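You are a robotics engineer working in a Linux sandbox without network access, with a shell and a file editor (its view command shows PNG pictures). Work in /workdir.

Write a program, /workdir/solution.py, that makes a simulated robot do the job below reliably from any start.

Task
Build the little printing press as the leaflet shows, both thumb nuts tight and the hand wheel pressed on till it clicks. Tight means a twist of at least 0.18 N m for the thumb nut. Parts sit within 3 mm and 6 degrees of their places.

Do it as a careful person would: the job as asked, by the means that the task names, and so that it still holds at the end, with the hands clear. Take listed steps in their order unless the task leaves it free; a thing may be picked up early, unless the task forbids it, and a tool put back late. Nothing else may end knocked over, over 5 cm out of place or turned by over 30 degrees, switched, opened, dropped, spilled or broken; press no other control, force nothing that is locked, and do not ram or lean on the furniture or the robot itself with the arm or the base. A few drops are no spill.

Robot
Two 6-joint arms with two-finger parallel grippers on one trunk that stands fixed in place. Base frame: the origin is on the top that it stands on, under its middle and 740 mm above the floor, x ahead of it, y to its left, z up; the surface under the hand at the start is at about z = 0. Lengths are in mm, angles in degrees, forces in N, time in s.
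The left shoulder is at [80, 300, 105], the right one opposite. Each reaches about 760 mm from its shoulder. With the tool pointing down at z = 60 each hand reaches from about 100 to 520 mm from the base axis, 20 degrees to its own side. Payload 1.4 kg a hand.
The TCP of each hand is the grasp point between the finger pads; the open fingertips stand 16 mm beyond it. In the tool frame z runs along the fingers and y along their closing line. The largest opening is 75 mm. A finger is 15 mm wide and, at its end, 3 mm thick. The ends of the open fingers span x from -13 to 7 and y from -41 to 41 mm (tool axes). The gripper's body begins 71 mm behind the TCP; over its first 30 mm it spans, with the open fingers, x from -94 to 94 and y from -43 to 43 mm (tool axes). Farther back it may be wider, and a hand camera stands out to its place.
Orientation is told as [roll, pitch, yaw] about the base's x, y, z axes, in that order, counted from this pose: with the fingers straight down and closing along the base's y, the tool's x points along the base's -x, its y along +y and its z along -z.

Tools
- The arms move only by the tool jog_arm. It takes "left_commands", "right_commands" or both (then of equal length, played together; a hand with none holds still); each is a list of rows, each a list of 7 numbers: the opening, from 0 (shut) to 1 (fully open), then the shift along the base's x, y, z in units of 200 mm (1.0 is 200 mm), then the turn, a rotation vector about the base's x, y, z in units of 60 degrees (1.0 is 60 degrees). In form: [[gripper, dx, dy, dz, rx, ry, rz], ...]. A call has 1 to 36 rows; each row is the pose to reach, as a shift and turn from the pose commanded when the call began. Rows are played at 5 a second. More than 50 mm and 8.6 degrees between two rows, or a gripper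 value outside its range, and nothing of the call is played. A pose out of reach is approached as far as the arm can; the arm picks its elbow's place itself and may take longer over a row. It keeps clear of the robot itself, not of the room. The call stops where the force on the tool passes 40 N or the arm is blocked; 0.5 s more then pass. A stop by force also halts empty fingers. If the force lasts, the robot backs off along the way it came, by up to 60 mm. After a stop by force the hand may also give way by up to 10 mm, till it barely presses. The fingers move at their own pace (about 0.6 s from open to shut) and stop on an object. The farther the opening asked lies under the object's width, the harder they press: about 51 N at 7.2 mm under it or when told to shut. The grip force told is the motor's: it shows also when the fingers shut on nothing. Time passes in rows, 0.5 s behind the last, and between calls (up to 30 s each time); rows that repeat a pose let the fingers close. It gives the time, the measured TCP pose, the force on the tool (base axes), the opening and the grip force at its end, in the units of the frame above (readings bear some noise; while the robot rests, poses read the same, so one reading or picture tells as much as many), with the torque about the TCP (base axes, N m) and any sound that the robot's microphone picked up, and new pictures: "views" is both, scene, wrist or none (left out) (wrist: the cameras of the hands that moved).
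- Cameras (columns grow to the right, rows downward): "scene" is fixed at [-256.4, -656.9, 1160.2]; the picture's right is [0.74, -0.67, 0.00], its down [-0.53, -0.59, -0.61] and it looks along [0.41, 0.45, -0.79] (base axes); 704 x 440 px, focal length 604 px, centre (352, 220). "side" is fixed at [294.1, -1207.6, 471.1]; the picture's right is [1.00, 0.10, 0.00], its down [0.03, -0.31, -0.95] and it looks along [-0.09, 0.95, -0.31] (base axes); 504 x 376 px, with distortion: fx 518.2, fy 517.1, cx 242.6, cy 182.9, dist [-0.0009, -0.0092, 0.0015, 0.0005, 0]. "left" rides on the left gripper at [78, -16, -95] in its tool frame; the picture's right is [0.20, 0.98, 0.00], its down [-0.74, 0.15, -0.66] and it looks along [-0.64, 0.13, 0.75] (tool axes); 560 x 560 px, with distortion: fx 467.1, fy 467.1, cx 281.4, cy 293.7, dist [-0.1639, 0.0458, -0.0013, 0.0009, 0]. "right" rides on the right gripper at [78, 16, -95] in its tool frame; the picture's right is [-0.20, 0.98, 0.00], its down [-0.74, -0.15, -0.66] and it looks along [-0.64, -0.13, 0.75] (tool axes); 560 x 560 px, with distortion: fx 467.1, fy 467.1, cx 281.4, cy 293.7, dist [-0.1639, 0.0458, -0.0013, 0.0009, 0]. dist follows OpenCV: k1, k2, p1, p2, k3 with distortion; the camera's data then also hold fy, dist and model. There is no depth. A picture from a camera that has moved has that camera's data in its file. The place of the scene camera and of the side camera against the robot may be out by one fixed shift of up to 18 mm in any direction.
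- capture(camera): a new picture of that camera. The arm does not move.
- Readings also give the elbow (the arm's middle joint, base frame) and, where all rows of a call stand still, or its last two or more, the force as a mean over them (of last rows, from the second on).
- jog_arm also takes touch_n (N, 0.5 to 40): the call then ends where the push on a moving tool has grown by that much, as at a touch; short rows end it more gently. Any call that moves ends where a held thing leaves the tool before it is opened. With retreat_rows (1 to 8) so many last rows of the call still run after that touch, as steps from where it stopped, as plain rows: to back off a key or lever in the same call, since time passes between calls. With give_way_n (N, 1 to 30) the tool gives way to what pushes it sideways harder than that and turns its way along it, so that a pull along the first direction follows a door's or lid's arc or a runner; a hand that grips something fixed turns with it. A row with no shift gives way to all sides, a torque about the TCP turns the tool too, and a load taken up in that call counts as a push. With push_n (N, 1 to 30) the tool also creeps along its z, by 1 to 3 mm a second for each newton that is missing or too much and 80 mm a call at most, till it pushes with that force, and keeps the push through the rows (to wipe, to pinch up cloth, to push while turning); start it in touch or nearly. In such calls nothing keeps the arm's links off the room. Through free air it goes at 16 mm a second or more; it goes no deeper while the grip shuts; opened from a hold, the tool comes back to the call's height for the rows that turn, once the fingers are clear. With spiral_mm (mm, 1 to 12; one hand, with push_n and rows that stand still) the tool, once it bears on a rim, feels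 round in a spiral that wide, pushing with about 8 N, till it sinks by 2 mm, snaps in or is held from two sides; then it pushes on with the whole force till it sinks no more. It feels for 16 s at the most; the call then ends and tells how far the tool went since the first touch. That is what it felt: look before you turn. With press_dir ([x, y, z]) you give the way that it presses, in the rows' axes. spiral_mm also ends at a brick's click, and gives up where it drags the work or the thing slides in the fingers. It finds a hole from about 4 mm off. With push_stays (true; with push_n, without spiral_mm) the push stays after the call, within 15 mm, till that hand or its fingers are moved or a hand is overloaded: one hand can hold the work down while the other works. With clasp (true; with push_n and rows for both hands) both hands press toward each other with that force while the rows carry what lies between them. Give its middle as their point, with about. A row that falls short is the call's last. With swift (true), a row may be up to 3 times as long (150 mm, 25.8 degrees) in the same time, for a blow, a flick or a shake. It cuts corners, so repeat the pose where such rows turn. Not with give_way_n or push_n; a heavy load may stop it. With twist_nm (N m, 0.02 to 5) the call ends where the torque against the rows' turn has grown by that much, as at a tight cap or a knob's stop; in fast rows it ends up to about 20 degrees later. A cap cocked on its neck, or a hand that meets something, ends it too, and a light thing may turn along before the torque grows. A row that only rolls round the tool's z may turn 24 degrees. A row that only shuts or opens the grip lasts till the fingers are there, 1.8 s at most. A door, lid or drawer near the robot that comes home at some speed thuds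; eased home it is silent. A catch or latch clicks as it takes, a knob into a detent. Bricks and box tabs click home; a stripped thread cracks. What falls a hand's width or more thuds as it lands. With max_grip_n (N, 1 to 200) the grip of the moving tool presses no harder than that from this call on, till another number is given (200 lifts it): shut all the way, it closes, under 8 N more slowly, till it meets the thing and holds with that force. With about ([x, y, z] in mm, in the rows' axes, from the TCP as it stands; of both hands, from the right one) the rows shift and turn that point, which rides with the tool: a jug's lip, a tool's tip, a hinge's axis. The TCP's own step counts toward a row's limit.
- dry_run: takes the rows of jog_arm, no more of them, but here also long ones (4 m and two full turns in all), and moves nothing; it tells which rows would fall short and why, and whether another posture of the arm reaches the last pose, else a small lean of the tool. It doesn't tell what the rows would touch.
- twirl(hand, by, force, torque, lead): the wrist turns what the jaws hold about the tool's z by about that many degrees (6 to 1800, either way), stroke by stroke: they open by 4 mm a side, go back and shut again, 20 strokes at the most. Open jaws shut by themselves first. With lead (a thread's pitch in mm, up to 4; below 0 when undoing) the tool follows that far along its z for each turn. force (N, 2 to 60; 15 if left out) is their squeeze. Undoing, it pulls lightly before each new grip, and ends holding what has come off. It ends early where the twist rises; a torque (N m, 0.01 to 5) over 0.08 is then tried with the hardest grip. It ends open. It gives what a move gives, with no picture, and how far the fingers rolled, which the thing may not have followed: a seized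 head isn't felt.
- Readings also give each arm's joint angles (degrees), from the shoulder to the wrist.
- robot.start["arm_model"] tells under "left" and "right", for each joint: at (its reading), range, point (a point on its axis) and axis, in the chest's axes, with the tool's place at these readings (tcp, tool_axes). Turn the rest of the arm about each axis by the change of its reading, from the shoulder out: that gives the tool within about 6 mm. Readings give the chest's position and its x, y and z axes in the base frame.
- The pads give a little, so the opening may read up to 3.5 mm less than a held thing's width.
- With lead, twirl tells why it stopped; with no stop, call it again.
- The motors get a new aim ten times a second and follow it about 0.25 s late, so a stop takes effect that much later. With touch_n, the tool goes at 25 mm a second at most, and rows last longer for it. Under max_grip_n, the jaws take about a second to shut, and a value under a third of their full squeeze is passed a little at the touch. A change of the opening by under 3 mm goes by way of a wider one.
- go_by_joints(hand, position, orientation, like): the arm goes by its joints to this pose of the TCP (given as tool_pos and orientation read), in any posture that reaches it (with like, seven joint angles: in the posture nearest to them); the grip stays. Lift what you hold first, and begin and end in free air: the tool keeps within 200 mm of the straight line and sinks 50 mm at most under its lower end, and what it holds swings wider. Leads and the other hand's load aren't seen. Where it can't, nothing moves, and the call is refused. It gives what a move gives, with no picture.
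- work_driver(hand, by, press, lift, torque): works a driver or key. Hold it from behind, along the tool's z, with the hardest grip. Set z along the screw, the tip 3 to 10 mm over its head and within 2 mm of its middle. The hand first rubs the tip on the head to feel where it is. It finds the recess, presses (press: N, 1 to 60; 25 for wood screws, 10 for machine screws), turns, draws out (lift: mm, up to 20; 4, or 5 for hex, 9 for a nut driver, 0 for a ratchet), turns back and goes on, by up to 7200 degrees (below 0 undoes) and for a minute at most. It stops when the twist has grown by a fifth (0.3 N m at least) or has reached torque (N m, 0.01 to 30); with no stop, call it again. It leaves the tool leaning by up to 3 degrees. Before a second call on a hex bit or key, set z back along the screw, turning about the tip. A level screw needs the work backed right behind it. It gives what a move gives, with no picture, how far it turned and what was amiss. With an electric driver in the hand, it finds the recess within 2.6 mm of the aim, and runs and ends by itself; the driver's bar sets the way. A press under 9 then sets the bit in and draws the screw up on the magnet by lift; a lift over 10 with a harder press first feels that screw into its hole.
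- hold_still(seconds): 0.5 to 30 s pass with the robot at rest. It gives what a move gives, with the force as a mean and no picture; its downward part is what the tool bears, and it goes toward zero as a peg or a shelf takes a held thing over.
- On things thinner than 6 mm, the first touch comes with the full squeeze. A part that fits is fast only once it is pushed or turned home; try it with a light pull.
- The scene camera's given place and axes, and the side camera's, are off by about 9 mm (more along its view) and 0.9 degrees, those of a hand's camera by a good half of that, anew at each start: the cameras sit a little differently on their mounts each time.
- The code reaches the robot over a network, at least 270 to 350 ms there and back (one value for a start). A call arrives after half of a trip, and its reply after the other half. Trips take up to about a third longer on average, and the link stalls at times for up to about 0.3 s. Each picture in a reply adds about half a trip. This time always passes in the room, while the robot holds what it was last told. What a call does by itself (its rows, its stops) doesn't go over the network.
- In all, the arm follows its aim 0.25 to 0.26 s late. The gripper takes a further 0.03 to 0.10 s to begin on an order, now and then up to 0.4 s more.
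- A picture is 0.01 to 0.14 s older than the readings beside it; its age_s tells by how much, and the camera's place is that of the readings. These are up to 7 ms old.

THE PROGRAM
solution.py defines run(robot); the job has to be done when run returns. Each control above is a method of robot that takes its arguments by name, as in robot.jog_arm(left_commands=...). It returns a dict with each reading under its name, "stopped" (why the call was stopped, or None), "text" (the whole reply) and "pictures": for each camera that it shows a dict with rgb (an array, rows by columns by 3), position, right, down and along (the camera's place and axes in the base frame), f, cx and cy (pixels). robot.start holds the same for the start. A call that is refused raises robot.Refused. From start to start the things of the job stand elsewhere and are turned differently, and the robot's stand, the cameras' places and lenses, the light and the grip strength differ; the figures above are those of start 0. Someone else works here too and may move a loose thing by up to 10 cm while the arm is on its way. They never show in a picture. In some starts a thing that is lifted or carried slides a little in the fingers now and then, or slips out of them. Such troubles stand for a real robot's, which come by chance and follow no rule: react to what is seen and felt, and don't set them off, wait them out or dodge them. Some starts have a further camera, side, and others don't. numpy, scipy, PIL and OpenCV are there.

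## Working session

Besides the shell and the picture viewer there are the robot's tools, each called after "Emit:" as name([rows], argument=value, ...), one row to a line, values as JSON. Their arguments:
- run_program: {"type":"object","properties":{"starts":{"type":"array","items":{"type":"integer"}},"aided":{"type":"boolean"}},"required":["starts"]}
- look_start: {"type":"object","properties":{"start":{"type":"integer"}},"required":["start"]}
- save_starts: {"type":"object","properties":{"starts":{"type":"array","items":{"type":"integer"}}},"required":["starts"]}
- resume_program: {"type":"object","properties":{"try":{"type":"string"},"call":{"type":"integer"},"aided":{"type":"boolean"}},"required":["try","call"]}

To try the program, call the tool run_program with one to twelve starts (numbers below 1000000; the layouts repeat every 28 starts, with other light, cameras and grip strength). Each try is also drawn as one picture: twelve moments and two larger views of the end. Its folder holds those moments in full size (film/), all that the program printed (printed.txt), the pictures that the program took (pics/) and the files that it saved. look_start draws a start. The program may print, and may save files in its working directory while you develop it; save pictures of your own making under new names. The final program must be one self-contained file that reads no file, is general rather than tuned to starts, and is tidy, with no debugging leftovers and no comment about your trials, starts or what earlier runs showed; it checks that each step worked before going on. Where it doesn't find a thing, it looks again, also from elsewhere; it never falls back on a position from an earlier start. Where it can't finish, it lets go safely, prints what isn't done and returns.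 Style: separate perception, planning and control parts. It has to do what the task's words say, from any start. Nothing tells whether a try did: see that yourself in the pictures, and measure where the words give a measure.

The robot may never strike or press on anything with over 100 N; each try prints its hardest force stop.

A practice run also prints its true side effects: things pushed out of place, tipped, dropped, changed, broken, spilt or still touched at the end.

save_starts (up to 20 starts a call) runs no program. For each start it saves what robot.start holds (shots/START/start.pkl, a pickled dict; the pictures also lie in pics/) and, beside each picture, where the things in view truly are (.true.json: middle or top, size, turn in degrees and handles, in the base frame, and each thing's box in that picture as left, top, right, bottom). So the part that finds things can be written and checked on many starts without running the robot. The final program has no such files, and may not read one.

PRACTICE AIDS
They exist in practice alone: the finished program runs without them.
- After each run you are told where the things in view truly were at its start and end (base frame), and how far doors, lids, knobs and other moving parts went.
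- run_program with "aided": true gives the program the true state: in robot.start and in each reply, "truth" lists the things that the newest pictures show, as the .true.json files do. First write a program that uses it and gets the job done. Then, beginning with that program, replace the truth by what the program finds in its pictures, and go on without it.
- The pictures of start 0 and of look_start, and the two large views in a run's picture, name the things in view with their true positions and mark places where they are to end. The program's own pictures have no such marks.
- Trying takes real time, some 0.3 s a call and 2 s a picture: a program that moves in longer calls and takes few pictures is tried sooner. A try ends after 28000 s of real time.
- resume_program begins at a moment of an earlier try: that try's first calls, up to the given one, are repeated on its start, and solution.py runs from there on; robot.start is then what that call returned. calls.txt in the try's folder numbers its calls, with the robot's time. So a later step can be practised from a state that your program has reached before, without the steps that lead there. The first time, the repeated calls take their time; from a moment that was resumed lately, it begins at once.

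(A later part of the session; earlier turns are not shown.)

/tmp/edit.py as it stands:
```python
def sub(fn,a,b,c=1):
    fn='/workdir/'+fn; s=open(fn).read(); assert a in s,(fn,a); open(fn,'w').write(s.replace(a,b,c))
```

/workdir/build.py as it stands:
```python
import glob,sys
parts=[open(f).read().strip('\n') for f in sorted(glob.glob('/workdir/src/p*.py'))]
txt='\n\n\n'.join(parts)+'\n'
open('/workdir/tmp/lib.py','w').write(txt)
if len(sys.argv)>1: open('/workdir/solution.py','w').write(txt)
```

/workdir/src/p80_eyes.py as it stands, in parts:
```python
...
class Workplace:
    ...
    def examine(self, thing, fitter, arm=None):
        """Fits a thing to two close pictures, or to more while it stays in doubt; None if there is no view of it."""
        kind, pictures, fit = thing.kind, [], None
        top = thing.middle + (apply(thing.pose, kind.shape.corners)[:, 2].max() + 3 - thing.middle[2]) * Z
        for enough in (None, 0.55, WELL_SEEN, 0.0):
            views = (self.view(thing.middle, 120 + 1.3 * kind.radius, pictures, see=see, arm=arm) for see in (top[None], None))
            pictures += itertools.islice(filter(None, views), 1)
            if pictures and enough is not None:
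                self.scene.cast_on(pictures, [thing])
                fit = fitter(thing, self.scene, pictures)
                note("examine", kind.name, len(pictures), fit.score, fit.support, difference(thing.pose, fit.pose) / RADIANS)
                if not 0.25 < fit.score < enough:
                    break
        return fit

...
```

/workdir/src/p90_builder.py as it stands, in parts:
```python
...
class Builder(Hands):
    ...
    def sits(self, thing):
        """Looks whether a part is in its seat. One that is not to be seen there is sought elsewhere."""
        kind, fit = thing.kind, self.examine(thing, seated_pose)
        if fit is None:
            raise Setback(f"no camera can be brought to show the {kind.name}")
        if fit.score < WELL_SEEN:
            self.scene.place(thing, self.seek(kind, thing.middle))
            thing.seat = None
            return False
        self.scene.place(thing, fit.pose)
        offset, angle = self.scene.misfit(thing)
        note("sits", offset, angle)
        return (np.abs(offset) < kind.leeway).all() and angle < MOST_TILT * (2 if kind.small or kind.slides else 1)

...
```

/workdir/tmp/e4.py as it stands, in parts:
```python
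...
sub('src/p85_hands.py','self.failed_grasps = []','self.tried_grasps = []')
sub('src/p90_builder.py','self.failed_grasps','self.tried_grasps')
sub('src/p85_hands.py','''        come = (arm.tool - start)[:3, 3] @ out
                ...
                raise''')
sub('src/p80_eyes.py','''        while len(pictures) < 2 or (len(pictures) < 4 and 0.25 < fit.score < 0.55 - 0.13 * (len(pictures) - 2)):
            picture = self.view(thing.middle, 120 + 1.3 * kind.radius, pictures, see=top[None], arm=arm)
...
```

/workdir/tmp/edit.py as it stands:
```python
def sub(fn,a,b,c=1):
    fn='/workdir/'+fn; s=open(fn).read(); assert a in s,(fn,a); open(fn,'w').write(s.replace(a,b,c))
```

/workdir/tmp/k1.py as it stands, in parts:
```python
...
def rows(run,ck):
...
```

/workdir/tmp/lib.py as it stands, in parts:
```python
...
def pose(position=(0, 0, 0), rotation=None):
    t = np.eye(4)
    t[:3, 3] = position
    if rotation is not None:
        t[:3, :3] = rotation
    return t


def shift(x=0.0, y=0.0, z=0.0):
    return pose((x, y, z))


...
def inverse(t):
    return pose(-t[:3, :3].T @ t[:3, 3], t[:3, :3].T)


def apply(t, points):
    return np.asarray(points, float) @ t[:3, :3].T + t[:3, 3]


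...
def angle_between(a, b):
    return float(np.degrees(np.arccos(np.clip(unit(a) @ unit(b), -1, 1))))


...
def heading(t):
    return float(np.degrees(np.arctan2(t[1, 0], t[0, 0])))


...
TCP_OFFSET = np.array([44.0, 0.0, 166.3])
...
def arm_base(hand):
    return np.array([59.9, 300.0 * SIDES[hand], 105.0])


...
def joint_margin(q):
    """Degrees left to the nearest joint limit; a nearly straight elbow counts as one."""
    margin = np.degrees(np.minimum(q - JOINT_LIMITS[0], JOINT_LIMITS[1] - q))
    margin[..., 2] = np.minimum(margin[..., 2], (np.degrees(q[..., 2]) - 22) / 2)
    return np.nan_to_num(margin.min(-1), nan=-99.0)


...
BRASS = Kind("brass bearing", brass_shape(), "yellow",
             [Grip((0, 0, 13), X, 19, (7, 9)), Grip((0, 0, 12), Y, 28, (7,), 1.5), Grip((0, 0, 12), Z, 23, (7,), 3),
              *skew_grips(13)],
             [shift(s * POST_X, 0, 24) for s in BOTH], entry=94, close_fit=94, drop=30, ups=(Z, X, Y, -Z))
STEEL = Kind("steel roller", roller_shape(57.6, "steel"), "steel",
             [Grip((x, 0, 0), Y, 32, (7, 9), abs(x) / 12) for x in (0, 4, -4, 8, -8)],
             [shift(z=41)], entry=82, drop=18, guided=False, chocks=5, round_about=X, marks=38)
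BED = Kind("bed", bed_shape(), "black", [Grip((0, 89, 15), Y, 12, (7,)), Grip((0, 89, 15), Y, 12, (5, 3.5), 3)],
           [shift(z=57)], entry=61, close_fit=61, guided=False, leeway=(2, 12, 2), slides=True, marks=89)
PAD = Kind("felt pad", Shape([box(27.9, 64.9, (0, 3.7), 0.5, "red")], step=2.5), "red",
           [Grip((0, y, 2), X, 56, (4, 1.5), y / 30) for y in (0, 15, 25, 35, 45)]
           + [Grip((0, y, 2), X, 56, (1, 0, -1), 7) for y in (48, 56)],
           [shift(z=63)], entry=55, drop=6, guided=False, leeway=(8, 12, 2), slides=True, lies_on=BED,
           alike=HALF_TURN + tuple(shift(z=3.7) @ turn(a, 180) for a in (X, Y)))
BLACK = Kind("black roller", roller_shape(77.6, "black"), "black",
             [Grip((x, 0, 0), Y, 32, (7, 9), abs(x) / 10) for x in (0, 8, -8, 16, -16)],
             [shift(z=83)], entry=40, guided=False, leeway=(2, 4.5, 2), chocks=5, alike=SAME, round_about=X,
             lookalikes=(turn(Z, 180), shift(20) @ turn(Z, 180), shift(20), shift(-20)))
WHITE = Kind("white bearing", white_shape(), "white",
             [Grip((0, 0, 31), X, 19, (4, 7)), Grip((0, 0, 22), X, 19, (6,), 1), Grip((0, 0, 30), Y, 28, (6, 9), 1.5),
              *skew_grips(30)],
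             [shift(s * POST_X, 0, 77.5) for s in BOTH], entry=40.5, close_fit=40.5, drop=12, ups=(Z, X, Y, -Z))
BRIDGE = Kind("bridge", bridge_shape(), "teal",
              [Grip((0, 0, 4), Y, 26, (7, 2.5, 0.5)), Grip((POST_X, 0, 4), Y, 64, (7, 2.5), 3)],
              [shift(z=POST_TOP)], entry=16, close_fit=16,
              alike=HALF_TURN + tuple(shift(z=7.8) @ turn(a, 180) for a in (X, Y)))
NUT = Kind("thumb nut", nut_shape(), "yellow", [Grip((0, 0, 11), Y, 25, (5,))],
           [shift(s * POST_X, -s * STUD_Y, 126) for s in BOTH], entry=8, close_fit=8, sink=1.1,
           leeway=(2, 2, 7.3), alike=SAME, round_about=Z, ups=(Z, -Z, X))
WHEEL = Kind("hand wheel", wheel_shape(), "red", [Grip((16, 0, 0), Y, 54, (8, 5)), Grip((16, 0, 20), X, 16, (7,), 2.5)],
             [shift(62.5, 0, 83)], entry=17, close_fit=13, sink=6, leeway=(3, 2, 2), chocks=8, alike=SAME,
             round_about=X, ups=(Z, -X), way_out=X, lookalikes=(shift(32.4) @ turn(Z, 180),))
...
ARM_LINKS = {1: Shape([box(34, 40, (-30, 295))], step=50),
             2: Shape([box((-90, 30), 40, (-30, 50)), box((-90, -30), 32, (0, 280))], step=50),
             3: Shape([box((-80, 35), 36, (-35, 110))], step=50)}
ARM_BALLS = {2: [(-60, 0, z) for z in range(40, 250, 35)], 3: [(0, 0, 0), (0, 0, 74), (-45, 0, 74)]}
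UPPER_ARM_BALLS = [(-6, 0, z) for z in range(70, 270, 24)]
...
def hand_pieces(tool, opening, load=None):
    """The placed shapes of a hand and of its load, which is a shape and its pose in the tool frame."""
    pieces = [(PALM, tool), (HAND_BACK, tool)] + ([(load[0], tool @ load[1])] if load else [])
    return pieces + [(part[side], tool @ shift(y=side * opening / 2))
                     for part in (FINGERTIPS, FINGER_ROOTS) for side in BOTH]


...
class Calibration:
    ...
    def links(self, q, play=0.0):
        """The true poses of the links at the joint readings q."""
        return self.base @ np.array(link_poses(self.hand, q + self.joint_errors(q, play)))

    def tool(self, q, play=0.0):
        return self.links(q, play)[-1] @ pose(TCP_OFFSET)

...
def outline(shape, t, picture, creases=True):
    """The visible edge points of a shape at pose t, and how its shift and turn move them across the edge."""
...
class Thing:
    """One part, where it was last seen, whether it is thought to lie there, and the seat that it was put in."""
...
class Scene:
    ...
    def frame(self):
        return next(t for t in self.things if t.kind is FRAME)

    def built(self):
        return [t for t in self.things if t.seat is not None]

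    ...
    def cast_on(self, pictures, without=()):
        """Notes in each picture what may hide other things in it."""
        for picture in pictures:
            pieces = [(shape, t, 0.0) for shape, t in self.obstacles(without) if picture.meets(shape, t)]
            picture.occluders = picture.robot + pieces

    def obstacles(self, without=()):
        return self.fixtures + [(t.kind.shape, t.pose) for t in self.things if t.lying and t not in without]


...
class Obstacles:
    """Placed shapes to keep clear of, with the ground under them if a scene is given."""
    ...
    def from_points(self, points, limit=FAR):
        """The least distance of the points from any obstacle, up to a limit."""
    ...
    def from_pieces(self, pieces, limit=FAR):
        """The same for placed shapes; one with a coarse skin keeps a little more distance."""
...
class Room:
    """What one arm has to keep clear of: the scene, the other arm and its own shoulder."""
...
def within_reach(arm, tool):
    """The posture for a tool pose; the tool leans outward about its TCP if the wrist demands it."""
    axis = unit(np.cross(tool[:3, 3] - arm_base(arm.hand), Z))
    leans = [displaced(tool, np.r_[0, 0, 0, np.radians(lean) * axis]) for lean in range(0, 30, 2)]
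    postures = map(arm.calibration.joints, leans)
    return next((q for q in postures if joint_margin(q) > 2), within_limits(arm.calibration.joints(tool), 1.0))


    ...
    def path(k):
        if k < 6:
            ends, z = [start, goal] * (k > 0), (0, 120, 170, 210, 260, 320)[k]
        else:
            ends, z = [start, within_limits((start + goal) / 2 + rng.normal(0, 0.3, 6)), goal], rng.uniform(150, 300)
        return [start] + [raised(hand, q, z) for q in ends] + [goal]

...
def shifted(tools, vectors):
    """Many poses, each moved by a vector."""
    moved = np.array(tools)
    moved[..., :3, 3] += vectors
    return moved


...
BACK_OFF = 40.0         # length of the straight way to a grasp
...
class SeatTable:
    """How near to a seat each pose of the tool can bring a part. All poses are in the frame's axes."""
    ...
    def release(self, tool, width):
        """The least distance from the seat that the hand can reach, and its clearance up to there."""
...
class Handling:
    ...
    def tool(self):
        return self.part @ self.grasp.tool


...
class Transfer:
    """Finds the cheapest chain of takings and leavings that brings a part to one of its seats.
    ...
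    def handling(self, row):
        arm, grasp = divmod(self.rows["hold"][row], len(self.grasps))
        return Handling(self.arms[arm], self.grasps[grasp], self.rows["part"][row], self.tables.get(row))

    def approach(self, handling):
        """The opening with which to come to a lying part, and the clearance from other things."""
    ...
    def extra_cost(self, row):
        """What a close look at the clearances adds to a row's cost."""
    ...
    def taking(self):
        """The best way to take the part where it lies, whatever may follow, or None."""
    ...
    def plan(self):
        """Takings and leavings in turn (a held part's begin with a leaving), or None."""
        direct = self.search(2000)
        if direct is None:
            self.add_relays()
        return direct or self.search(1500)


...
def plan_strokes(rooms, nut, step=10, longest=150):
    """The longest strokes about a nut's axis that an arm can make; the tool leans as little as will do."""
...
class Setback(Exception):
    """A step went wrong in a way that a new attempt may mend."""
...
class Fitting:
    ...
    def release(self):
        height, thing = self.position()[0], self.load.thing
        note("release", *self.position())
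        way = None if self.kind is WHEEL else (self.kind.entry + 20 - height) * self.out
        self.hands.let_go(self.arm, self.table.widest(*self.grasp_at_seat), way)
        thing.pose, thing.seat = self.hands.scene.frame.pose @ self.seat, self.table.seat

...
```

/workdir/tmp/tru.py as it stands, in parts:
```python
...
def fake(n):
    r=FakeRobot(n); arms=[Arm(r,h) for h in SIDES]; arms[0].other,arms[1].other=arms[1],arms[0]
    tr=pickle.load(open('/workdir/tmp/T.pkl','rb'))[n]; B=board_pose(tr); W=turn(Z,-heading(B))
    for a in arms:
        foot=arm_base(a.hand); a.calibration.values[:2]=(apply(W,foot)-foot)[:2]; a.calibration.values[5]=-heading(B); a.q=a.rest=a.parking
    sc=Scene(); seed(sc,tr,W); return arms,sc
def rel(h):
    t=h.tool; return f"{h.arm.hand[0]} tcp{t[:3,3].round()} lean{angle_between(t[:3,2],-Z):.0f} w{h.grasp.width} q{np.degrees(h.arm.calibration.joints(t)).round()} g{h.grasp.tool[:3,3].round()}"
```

```bash
cd /workdir; export OMP_NUM_THREADS=1; python3 - <<'E'
import sys; sys.path.insert(0,'tmp')
from edit import sub
sub('src/p90_builder.py','''            raise Setback(f"no camera can be brought to show the {kind.name}")
''','''            return True     # no camera can show it, so what was felt in fitting it has to do
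''')
sub('src/p80_eyes.py','''            if pictures and enough is not None:
                self.scene.cast_on(pictures, [thing])
''','''            self.scene.cast_on(pictures, [thing])
            if enough is not None and sum(len(outline(kind.shape, thing.pose, p).points) for p in pictures) > 40:
''')
E
python3 build.py; cat > tmp/t1.py <<'E'
from tru import *
from multiprocessing import Pool
V='-v' in sys.argv
def one(n):
    arms,sc=fake(n); out='%2d rL%d '%(n,np.linalg.norm((sc.frame.pose[:3,3]-arm_base('left'))[:2])); t0=time.time(); det=[]
    for kind in (BRASS,STEEL,BED,PAD,BLACK,WHITE,BRIDGE,NUT,WHEEL):
        things=[t for t in sc.things if t.kind is kind]
        while len(things)<len(kind.seats): things.append(Thing(kind,shift(200,-130,6))); sc.things.append(things[-1])
        for th in things:
            filled=[(t.kind,t.seat) for t in sc.built()]
            tbs=[SeatTable(kind,s,filled) for s in kind.seats if not any(k is kind and s is z for k,z in filled)]
            tr=Transfer(arms,sc,th,tbs); pl=tr.plan(); seat=tbs[0].seat
            if pl is None: out+=' %s:NONE'%kind.name[:3].upper()
            else:
                tb=pl[-1].table; seat=tb.seat
                h,c=tb.release(inverse(sc.frame.pose)@pl[-1].tool,pl[-1].grasp.width)
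                out+=' %s:%s%d/%d/%.0f%s'%(kind.name[:3],''.join(x.arm.hand[0].upper() if x.grasp.skew else x.arm.hand[0] for x in pl[::2]),angle_between(pl[-1].tool[:3,2],-Z),h,c,'*'*(pl[-1].grasp.cost>2.4)) if len(pl)>2 or pl[-1].grasp.cost>2.4 or V or kind in (STEEL,BLACK,WHITE) else ''
                if kind is NUT:
                    st=plan_strokes([Room(a,sc,[th],a.other.parking) for a in arms],sc.frame.pose@seat); out+=' (%s)'%(st and '%s%d/%d'%(st.arm.hand[0],st.angle,angle_between(st.tool[:3,2],-Z)))
            th.pose=sc.frame.pose@seat; th.seat=seat
        if kind in (PAD,WHITE,WHEEL):
            hs=[Transfer(arms,sc,t,[]).taking() for t in sc.built() if t.kind.slides]
            out+=' <%s>'%','.join('%s%d'%(h.arm.hand[0],angle_between(h.tool[:3,2],-Z)) if h else 'NO' for h in hs)
    return out+' %ds'%(time.time()-t0)
if __name__=='__main__':
    with Pool(2) as p:
        for o in p.imap(one,[int(a) for a in sys.argv[1:] if a[0]!='-'] or range(28)): print(o,flush=True)
E
timeout 570 python3 tmp/t1.py
```

```text
 0 rL324  ste:l26/10/3 <l7,l0> bla:r22/0/7 whi:r22/0/4 whi:r29/0/3 <l7,l0> (l150/7) (l140/15) <l7,l0> 15s
 1 rL226  ste:l26/10/3 <l0,l0> bla:r16/0/3 whi:r22/0/4 whi:r29/0/3 <l0,l0> bri:r29/0/3* (l150/0) (l130/7) <l0,l0> 15s
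 2 rL306  bra:Ll7/15/4 ste:l26/10/3 fel:l14/4/3* <l7,l0> bla:rl14/0/7 whi:l15/1/3 whi:ll14/9/3 <l7,l0> (l150/0) (l140/15) han:l7/1/3* <l7,l0> 9s
 3 rL311  BRA:NONE bra:ll14/18/5 ste:l21/13/3 fel:l14/4/3* <l7,l0> bla:r16/0/3 whi:l7/9/3 whi:r29/0/3 <l7,l0> bri:l45/0/3* (l140/7) (l150/0) <l7,l0> 10s
 4 rL362  ste:l21/13/3 <l0,l7> bla:l15/0/7 whi:l22/0/4 whi:l22/0/4 <l0,l7> bri:rl22/0/4 thu:rl15/0/5 (l150/7) (l140/22) han:rl7/0/7 <l0,l7> 12s
 5 rL364  ste:l21/13/3 <l0,l7> bla:l16/1/3 whi:l22/0/4 whi:l22/0/4 <l0,l7> (l140/15) (l150/15) han:rl0/0/8 <l0,l7> 16s
 6 rL206  ste:l21/12/3 fel:l14/4/3* <l0,l0> bla:rl14/0/7 whi:r22/0/4 whi:r37/0/3 <l0,l0> (l150/0) (l120/7) han:rl37/0/3* <l0,l0> 15s
 7 rL325  ste:l26/10/3 bed:l29/0/8* <l0,l0> bla:l7/0/3 whi:r29/0/3 whi:l15/0/5 <l0,l0> (l150/7) (l150/22) han:r67/0/3* <l0,l0> 7s
 8 rL348  ste:l26/10/3 <l7,l0> bla:l15/0/7 whi:l15/0/5 whi:ll14/0/5 <l7,l0> bri:l45/0/3* (l150/7) (l140/15) <l7,l7> 14s
 9 rL275  ste:l26/10/3 <l0,l0> bla:r41/4/3 whi:l14/0/5 whi:rl15/0/5 <l0,l0> (l150/7) (l150/0) <l0,l0> 12s
10 rL338  bra:rr22/15/4 ste:l26/10/3 <l7,l0> bla:r16/0/3 whi:r22/0/4 whi:r22/0/4 <l7,l0> bri:rl14/0/8 (l150/0) (l150/22) <l7,l0> 11s
11 rL254  ste:l21/12/3 fel:l14/4/3* <l0,l0> bla:l15/0/7 whi:l37/0/3 whi:rl15/0/5 <l0,l0> (l150/7) (l150/0) han:rl7/0/7 <l0,l0> 9s
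12 rL204  ste:l26/18/3 <l0,l0> bla:r37/1/3 whi:l15/0/5 whi:ll15/0/5 <l0,l0> (l110/7) (l150/0) <l0,l0> 12s
13 rL181  ste:l21/13/3 fel:l14/4/3* <l0,l0> bla:l0/4/3 whi:l15/0/5 whi:l7/1/3 <l0,l0> (l140/7) (l130/7) han:rl0/0/8 <l0,l0> 10s
14 rL348  ste:l21/13/3 <l7,l0> bla:l15/0/7 whi:l15/0/5 whi:l22/0/4 <l7,l0> (l140/7) (l130/15) <l7,l0> 11s
15 rL361  bra:ll15/15/3 bra:ll7/24/4 ste:l21/13/3 <l0,l7> bla:l16/1/3 whi:l15/1/3 whi:l15/0/5 <l0,l7> (l150/15) thu:rl22/0/4 (l130/15) han:l30/4/3* <l0,l7> 15s
16 rL150  bra:lr37/15/4 ste:l26/10/3 fel:l14/4/3* <l0,l0> bla:r21/0/3 whi:l15/1/3 whi:r37/0/3 <l0,l0> bri:rl14/0/8 (l150/0) THU:NONE han:rl7/0/7 <l0,l0> 14s
17 rL282  ste:l26/10/3 bed:l22/0/8* <l0,l0> bla:l15/0/7 whi:l15/0/5 WHI:NONE <l0,l0> (l150/7) (l150/7) <l0,l0> 13s
18 rL370  ste:l21/13/3 <l7,l7> bla:r22/0/7 WHI:NONE whi:l29/0/3 <l7,l7> (l140/15) (l130/22) <l7,r14> 18s
19 rL387  ste:l26/18/3 <l7,l7> bla:l15/0/7 whi:l15/0/5 whi:l22/0/4 <l7,l7> (l140/7) (l70/15) han:l22/4/3* <l7,r14> 12s
20 rL267  ste:l26/18/3 <l0,l0> bla:l7/0/3 whi:r22/0/4 whi:l15/0/5 <l0,l0> (l150/7) (l150/0) <l0,l0> 9s
21 rL232  ste:l21/12/3 fel:l14/4/3* <l0,l0> bla:l16/0/3 whi:l7/9/3 whi:r37/0/3 <l0,l0> (l150/0) (l120/7) <l0,l0> 11s
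22 rL356  ste:l21/13/3 <l0,l0> bla:l15/0/7 whi:rl15/0/5 whi:l15/0/5 <l0,l0> (l150/15) (l140/7) <l0,l0> 7s
23 rL421  bra:ll22/15/4 ste:l26/18/3 <l7,r14> bla:l22/0/7 whi:l22/0/4 whi:l29/0/3 <l7,r14> (l130/15) (l50/22) han:rl16/0/5 <l7,r14> 9s
24 rL395  ste:l21/13/3 <l7,l7> bla:rl14/0/7 whi:l15/0/5 whi:l22/0/4 <l7,l7> (l140/15) (l130/22) han:rl7/0/8 <l7,l7> 11s
25 rL414  ste:l26/10/3 bed:l29/0/8* <r7,l0> bla:r22/0/7 whi:l14/0/5 whi:r29/0/3 <r7,l0> (l140/15) (r50/15) <r7,l7> 7s
26 rL192  bra:lr37/15/4 ste:l21/13/3 fel:l14/4/3* <l0,l0> bla:l7/0/3 whi:l0/8/3 whi:rr37/0/3 <l0,l0> bri:rl14/0/8 (l150/0) THU:NONE <l0,l0> 12s
27 rL326  ste:l21/13/3 <l0,l0> bla:rl14/0/7 whi:r37/3/3 whi:l37/0/3 <l0,l0> (l140/7) (l150/15) han:rl0/0/8 <l0,l0> 13s
```

```bash
cd /workdir; export OMP_NUM_THREADS=1; cat > tmp/t7.py <<'E'
from tru import *
from collections import Counter
def why(tr,row):
    h=tr.handling(row); room=tr.rooms[h.arm]; arm=h.arm
    opening,c=tr.approach(h)
    if c<1.5: return 'approach'
    out=[]
    for tool in (shifted(h.tool,2.5*Z),h.tool@shift(z=-BACK_OFF)):
        q=within_reach(arm,tool); L=arm.calibration.links(q); pcs=hand_pieces(L[-1]@pose(TCP_OFFSET),opening); balls=np.vstack([apply(L[k],ARM_BALLS[k]) for k in ARM_BALLS])
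        d=dict(joint=joint_margin(q),upper=room.things.from_points(apply(L[1],UPPER_ARM_BALLS),70)-40,balls=room.obstacles.from_points(balls,70)-40,hand=room.obstacles.from_pieces(pcs),other=min(room.other_arm.from_pieces(pcs,60),room.other_arm.from_points(balls,100)-40)-25,self=Obstacles([(ARM_LINKS[1],L[1])]).from_pieces(pcs))
        out.append(min(d.items(),key=lambda kv:kv[1]))
    return out
for n,kind in ((3,BRASS),(16,NUT),(17,WHITE),(18,WHITE),(26,NUT)):
    arms,sc=fake(n)
    for k in (BRASS,STEEL,BED,PAD,BLACK,WHITE,BRIDGE,NUT,WHEEL):
        if k is kind: break
        for th,s in zip([t for t in sc.things if t.kind is k],k.seats): th.pose=sc.frame.pose@s; th.seat=s
    print('==',n,'frame',sc.frame.pose[:2,3],round(heading(sc.frame.pose)))
    filled=[(t.kind,t.seat) for t in sc.built()]
    for th in [t for t in sc.things if t.kind is kind]:
        tr=Transfer(arms,sc,th,[]); h=tr.taking(); print(' thing',th.middle,h and rel(h))
        if not h:
            tr=Transfer(arms,sc,th,[]); res=[]
            for row in range(len(tr.rows['hold'])):
                w=why(tr,row); res.append((tr.handling(row).arm.hand,w if isinstance(w,str) else (w[0][0],w[1][0]),-99 if isinstance(w,str) else round(min(w[0][1]-.5,w[1][1]-3),1),rel(tr.handling(row))))
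            print('  ',Counter(r[:2] for r in res))
            for r in sorted(res,key=lambda r:-r[2])[:3]: print('    ',r)
    for s in kind.seats:
        tr=Transfer(arms,sc,th,[SeatTable(kind,s,filled)]); rows=list(tr.tables)
        ok=[r for r in rows[:1500] if np.isfinite(tr.extra_cost(r))]
        print(' seat',apply(sc.frame.pose,s[:3,3]),len(rows),Counter(tr.handling(r).arm.hand for r in ok),[rel(tr.handling(r)) for r in ok[:2]])
E
timeout 570 python3 tmp/t7.py
```

```text
== 3 frame [306.13 109.13] 139
 thing [159.61 275.02  15.85] None
   Counter({('left', ('self', 'self')): 52, ('left', 'approach'): 10, ('right', ('other', 'other')): 7, ('left', ('hand', 'self')): 3, ('left', ('hand', 'hand')): 2, ('right', 'approach'): 1})
     ('left', ('self', 'self'), -11.5, 'l tcp[160. 274.  25.] lean15 w28 q[-44. -19. 148.  64.  -8.  33.] g[ 1.  0. 21.]')
     ('left', ('self', 'self'), -11.7, 'l tcp[161. 278.  26.] lean30 w33 q[ 39.  -6. 147.  65.  15. -29.] g[ 3. -2. 21.]')
     ('left', ('self', 'self'), -11.9, 'l tcp[160. 277.  26.] lean22 w33 q[ 35. -15. 149.  65.  13. -35.] g[ 2. -1. 22.]')
 thing [453.67  96.39  17.85] l tcp[453.  99.  27.] lean8 w28 q[-27.  39.  74.  62.   6.  52.] g[-2.  0. 21.]
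 seat [340.85  78.95  30.  ] 53 Counter({'left': 23, 'right': 12}) ['l tcp[338.  76.  51.] lean15 w19 q[-37.  17. 100.  62. -15. -89.] g[-0.  4. 21.]', 'l tcp[339.  77.  52.] lean8 w19 q[-33.  18. 100.  62.  -7. -85.] g[-0.  2. 22.]']
 seat [271.41 139.31  30.  ] 60 Counter({'left': 30, 'right': 6}) ['l tcp[268. 136.  51.] lean23 w19 q[-42.  -1. 122.  61. -22. -94.] g[-0.  5. 21.]', 'l tcp[269. 137.  51.] lean15 w19 q[-36.  -2. 123.  59. -15. -88.] g[-0.  4. 21.]']
== 16 frame [167.33 193.96] 179
 thing [356.57 190.56  13.85] l tcp[355. 192.  28.] lean8 w25 q[-23.  18. 106.  49.   3.  22.] g[-3.  0. 22.]
 thing [267.6  245.49  13.85] l tcp[268. 245.  28.] lean7 w25 q[-25.   9. 120.  58.  -3.  30.] g[ 0.  0. 22.]
 seat [212.96 172.16 132.  ] 119 Counter({'left': 52, 'right': 51}) ['l tcp[207. 169. 152.] lean45 w25 q[-84.  -7. 124.  82. -41.  62.] g[ 7.  0. 20.]', 'l tcp[212. 176. 153.] lean15 w25 q[-39. -17. 112.  74.  10.  38.] g[-4.  0. 21.]']
 seat [121.71 215.76 132.  ] 52 Counter({'right': 23}) ['r tcp[116. 206. 142.] lean90 w25 q[ 94.  18. 127. -56.  37.   1.] g[-11.   0.  10.]', 'r tcp[116. 206. 143.] lean83 w25 q[ 93.  14. 123. -38.  36.   6.] g[-11.   0.  11.]']
== 17 frame [316.97 183.56] -90
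 thing [455.11 229.31  25.95] l tcp[455. 228.  49.] lean0 w19 q[ -8.  36.  76.  69.   0. -88.] g[-0.  1. 43.]
 thing [449.13 185.78  25.95] None
   Counter({('left', 'approach'): 91, ('right', 'approach'): 11})
     ('left', 'approach', -99, 'l tcp[440. 182.  43.] lean52 w19 q[-32.  14. 120.   8. -39. -39.] g[-0. 10. 37.]')
     ('left', 'approach', -99, 'l tcp[441. 182.  45.] lean45 w19 q[-30.  16. 113.  19. -32. -40.] g[-0.  9. 39.]')
     ('left', 'approach', -99, 'l tcp[442. 182.  46.] lean38 w19 q[-27.  18. 105.  29. -26. -41.] g[-0.  8. 40.]')
 seat [316.97 229.56  83.5 ] 86 Counter({'left': 32}) ['l tcp[305. 230. 115.] lean82 w19 q[-38. -49. 173. -24. -34.  -6.] g[-0. 12. 31.]', 'l tcp[305. 230. 116.] lean75 w19 q[-36. -48. 165.  -9. -31. -10.] g[-0. 12. 33.]']
 seat [316.97 137.56  83.5 ] 141 Counter({'left': 30, 'right': 28}) ['l tcp[305. 138. 116.] lean75 w19 q[-58. -24. 154. -15. -52. -21.] g[-0. 12. 33.]', 'l tcp[305. 138. 118.] lean68 w19 q[-56. -24. 147.   1. -46. -27.] g[-0. 12. 34.]']
== 18 frame [348.83  68.22] -90
 thing [457.95  38.01  25.95] None
   Counter({('left', 'approach'): 62, ('right', 'approach'): 53})
     ('left', 'approach', -99, 'l tcp[458.  38.  46.] lean7 w28 q[-42.  43.  65.  69.  -6. 114.] g[ 0.  0. 40.]')
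     ('left', 'approach', -99, 'l tcp[457.  37.  46.] lean15 w28 q[-44.  41.  72.  62. -13. 112.] g[ 1.  0. 40.]')
     ('left', 'approach', -99, 'l tcp[456.  37.  46.] lean22 w28 q[-47.  39.  78.  56. -21. 111.] g[ 3.  0. 40.]')
 thing [ 216.57 -184.55   25.95] r tcp[ 214. -187.   49.] lean8 w19 q[ 36. -15. 134.  53.  -1.  -5.] g[-0.  3. 43.]
 seat [348.83 114.22  83.5 ] 134 Counter({'right': 32, 'left': 30}) ['l tcp[337. 114. 116.] lean75 w19 q[-55. -16. 149. -19. -51. -20.] g[-0. 12. 33.]', 'l tcp[337. 114. 118.] lean68 w19 q[-53. -16. 142.  -2. -46. -26.] g[-0. 12. 34.]']
 seat [348.83  22.22  83.5 ] 105 Counter({'left': 28, 'right': 25}) ['l tcp[337.  22. 115.] lean83 w19 q[-67.   6. 138. -36. -64. -17.] g[-0. 12. 31.]', 'l tcp[337.  22. 116.] lean75 w19 q[-65.   3. 131. -12. -60. -29.] g[-0. 12. 33.]']
== 26 frame [213. 183.] -34
 thing [505.   172.    13.85] l tcp[503. 176.  27.] lean15 w25 q[-16.  43.  68.  60.  12.  49.] g[-4.  0. 21.]
 thing [171.     2.     7.85] l tcp[169.   4.  22.] lean8 w25 q[-68.  16. 109.  47.  -1. -17.] g[-3.  0. 22.]
 seat [186.61 226.13 132.  ] 42 Counter({'right': 12}) ['r tcp[181. 217. 146.] lean68 w25 q[ 83.  17. 103.  -6.  25.  12.] g[-11.   0.  14.]', 'r tcp[181. 218. 147.] lean60 w25 q[82. 20. 94.  9. 22. 15.] g[-10.   0.  15.]']
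 seat [239.39 139.87 132.  ] 148 Counter({'left': 75, 'right': 62}) ['l tcp[231. 146. 146.] lean68 w25 q[-53. -63. 154.  23. -17.  -8.] g[-11.   0.  14.]', 'l tcp[232. 145. 149.] lean52 w25 q[-48. -48. 140.  36. -11.  -9.] g[-10.   0.  17.]']
```

```bash
cd /workdir; ls; wc -l src/*.py; ls tmp | head -100
```

```text
build.py
dev.txt
pics
runs
shots
solution.py
src
start0
tmp
Ctx6: Builder/Hands rewritten; tmp/full.py = instrumented full run (solution.py: full(robot[,(run,ck)])), tmp/mock1.py N smoke test.
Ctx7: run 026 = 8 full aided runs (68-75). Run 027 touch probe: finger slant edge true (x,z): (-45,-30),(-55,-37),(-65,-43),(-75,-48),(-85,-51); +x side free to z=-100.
   113 src/p00_geometry.py
    83 src/p10_kinematics.py
   112 src/p15_shapes.py
   224 src/p16_parts.py
   204 src/p20_camera.py
   156 src/p30_calibration.py
   115 src/p40_fitting.py
    87 src/p50_scene.py
   275 src/p55_finding.py
   211 src/p60_clearance.py
    61 src/p62_survey.py
   331 src/p65_grasps.py
    29 src/p67_strokes.py
   189 src/p70_arm.py
   184 src/p80_eyes.py
   392 src/p85_hands.py
   152 src/p90_builder.py
  2918 total
P_006_start1.pkl
P_007_start13.pkl
P_011_start0.pkl
P_011_start10.pkl
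P_011_start20.pkl
P_011_start34.pkl
T.pkl
__pycache__
a.png
b.png
base.py
c1.py
c2.py
c3.py
cal.pkl
d_fing.py
d_frame.py
d_frame2.py
d_parts.py
d_wheel.py
dev.py
dims.py
e1.py
e2.py
e3.py
e4.py
e5.py
edit.py
ex.py
ex2.py
f1.py
f2.py
f3.py
f4.py
f5.py
full.py
g1.py
g2.py
g3.py
g4.py
g5.py
h1.py
h2.py
h3.py
hand.py
hist.py
k1.py
kin.py
leaf.py
leaf0.png
leaf1.png
leaf2.png
lib.py
mem.log
mock.py
mock0.py
mock1.py
o1.py
o2.py
rect.py
s0.png
s1.py
s2.py
s3.py
s4.py
s5.py
scenes0.png
scenes12.png
scenes18.png
scenes24.png
scenes6.png
show.py
sol_build.py
sv.py
t1.py
t2.py
t3.py
t4.py
t5.py
t6.py
t7.py
tab.py
tru.py
tru_patch.py
v1.py
v2.py
v3.py
v4.py
v5.py
v6.py
v7.py
v8.py
v9.py
vz.py
w1.py
```

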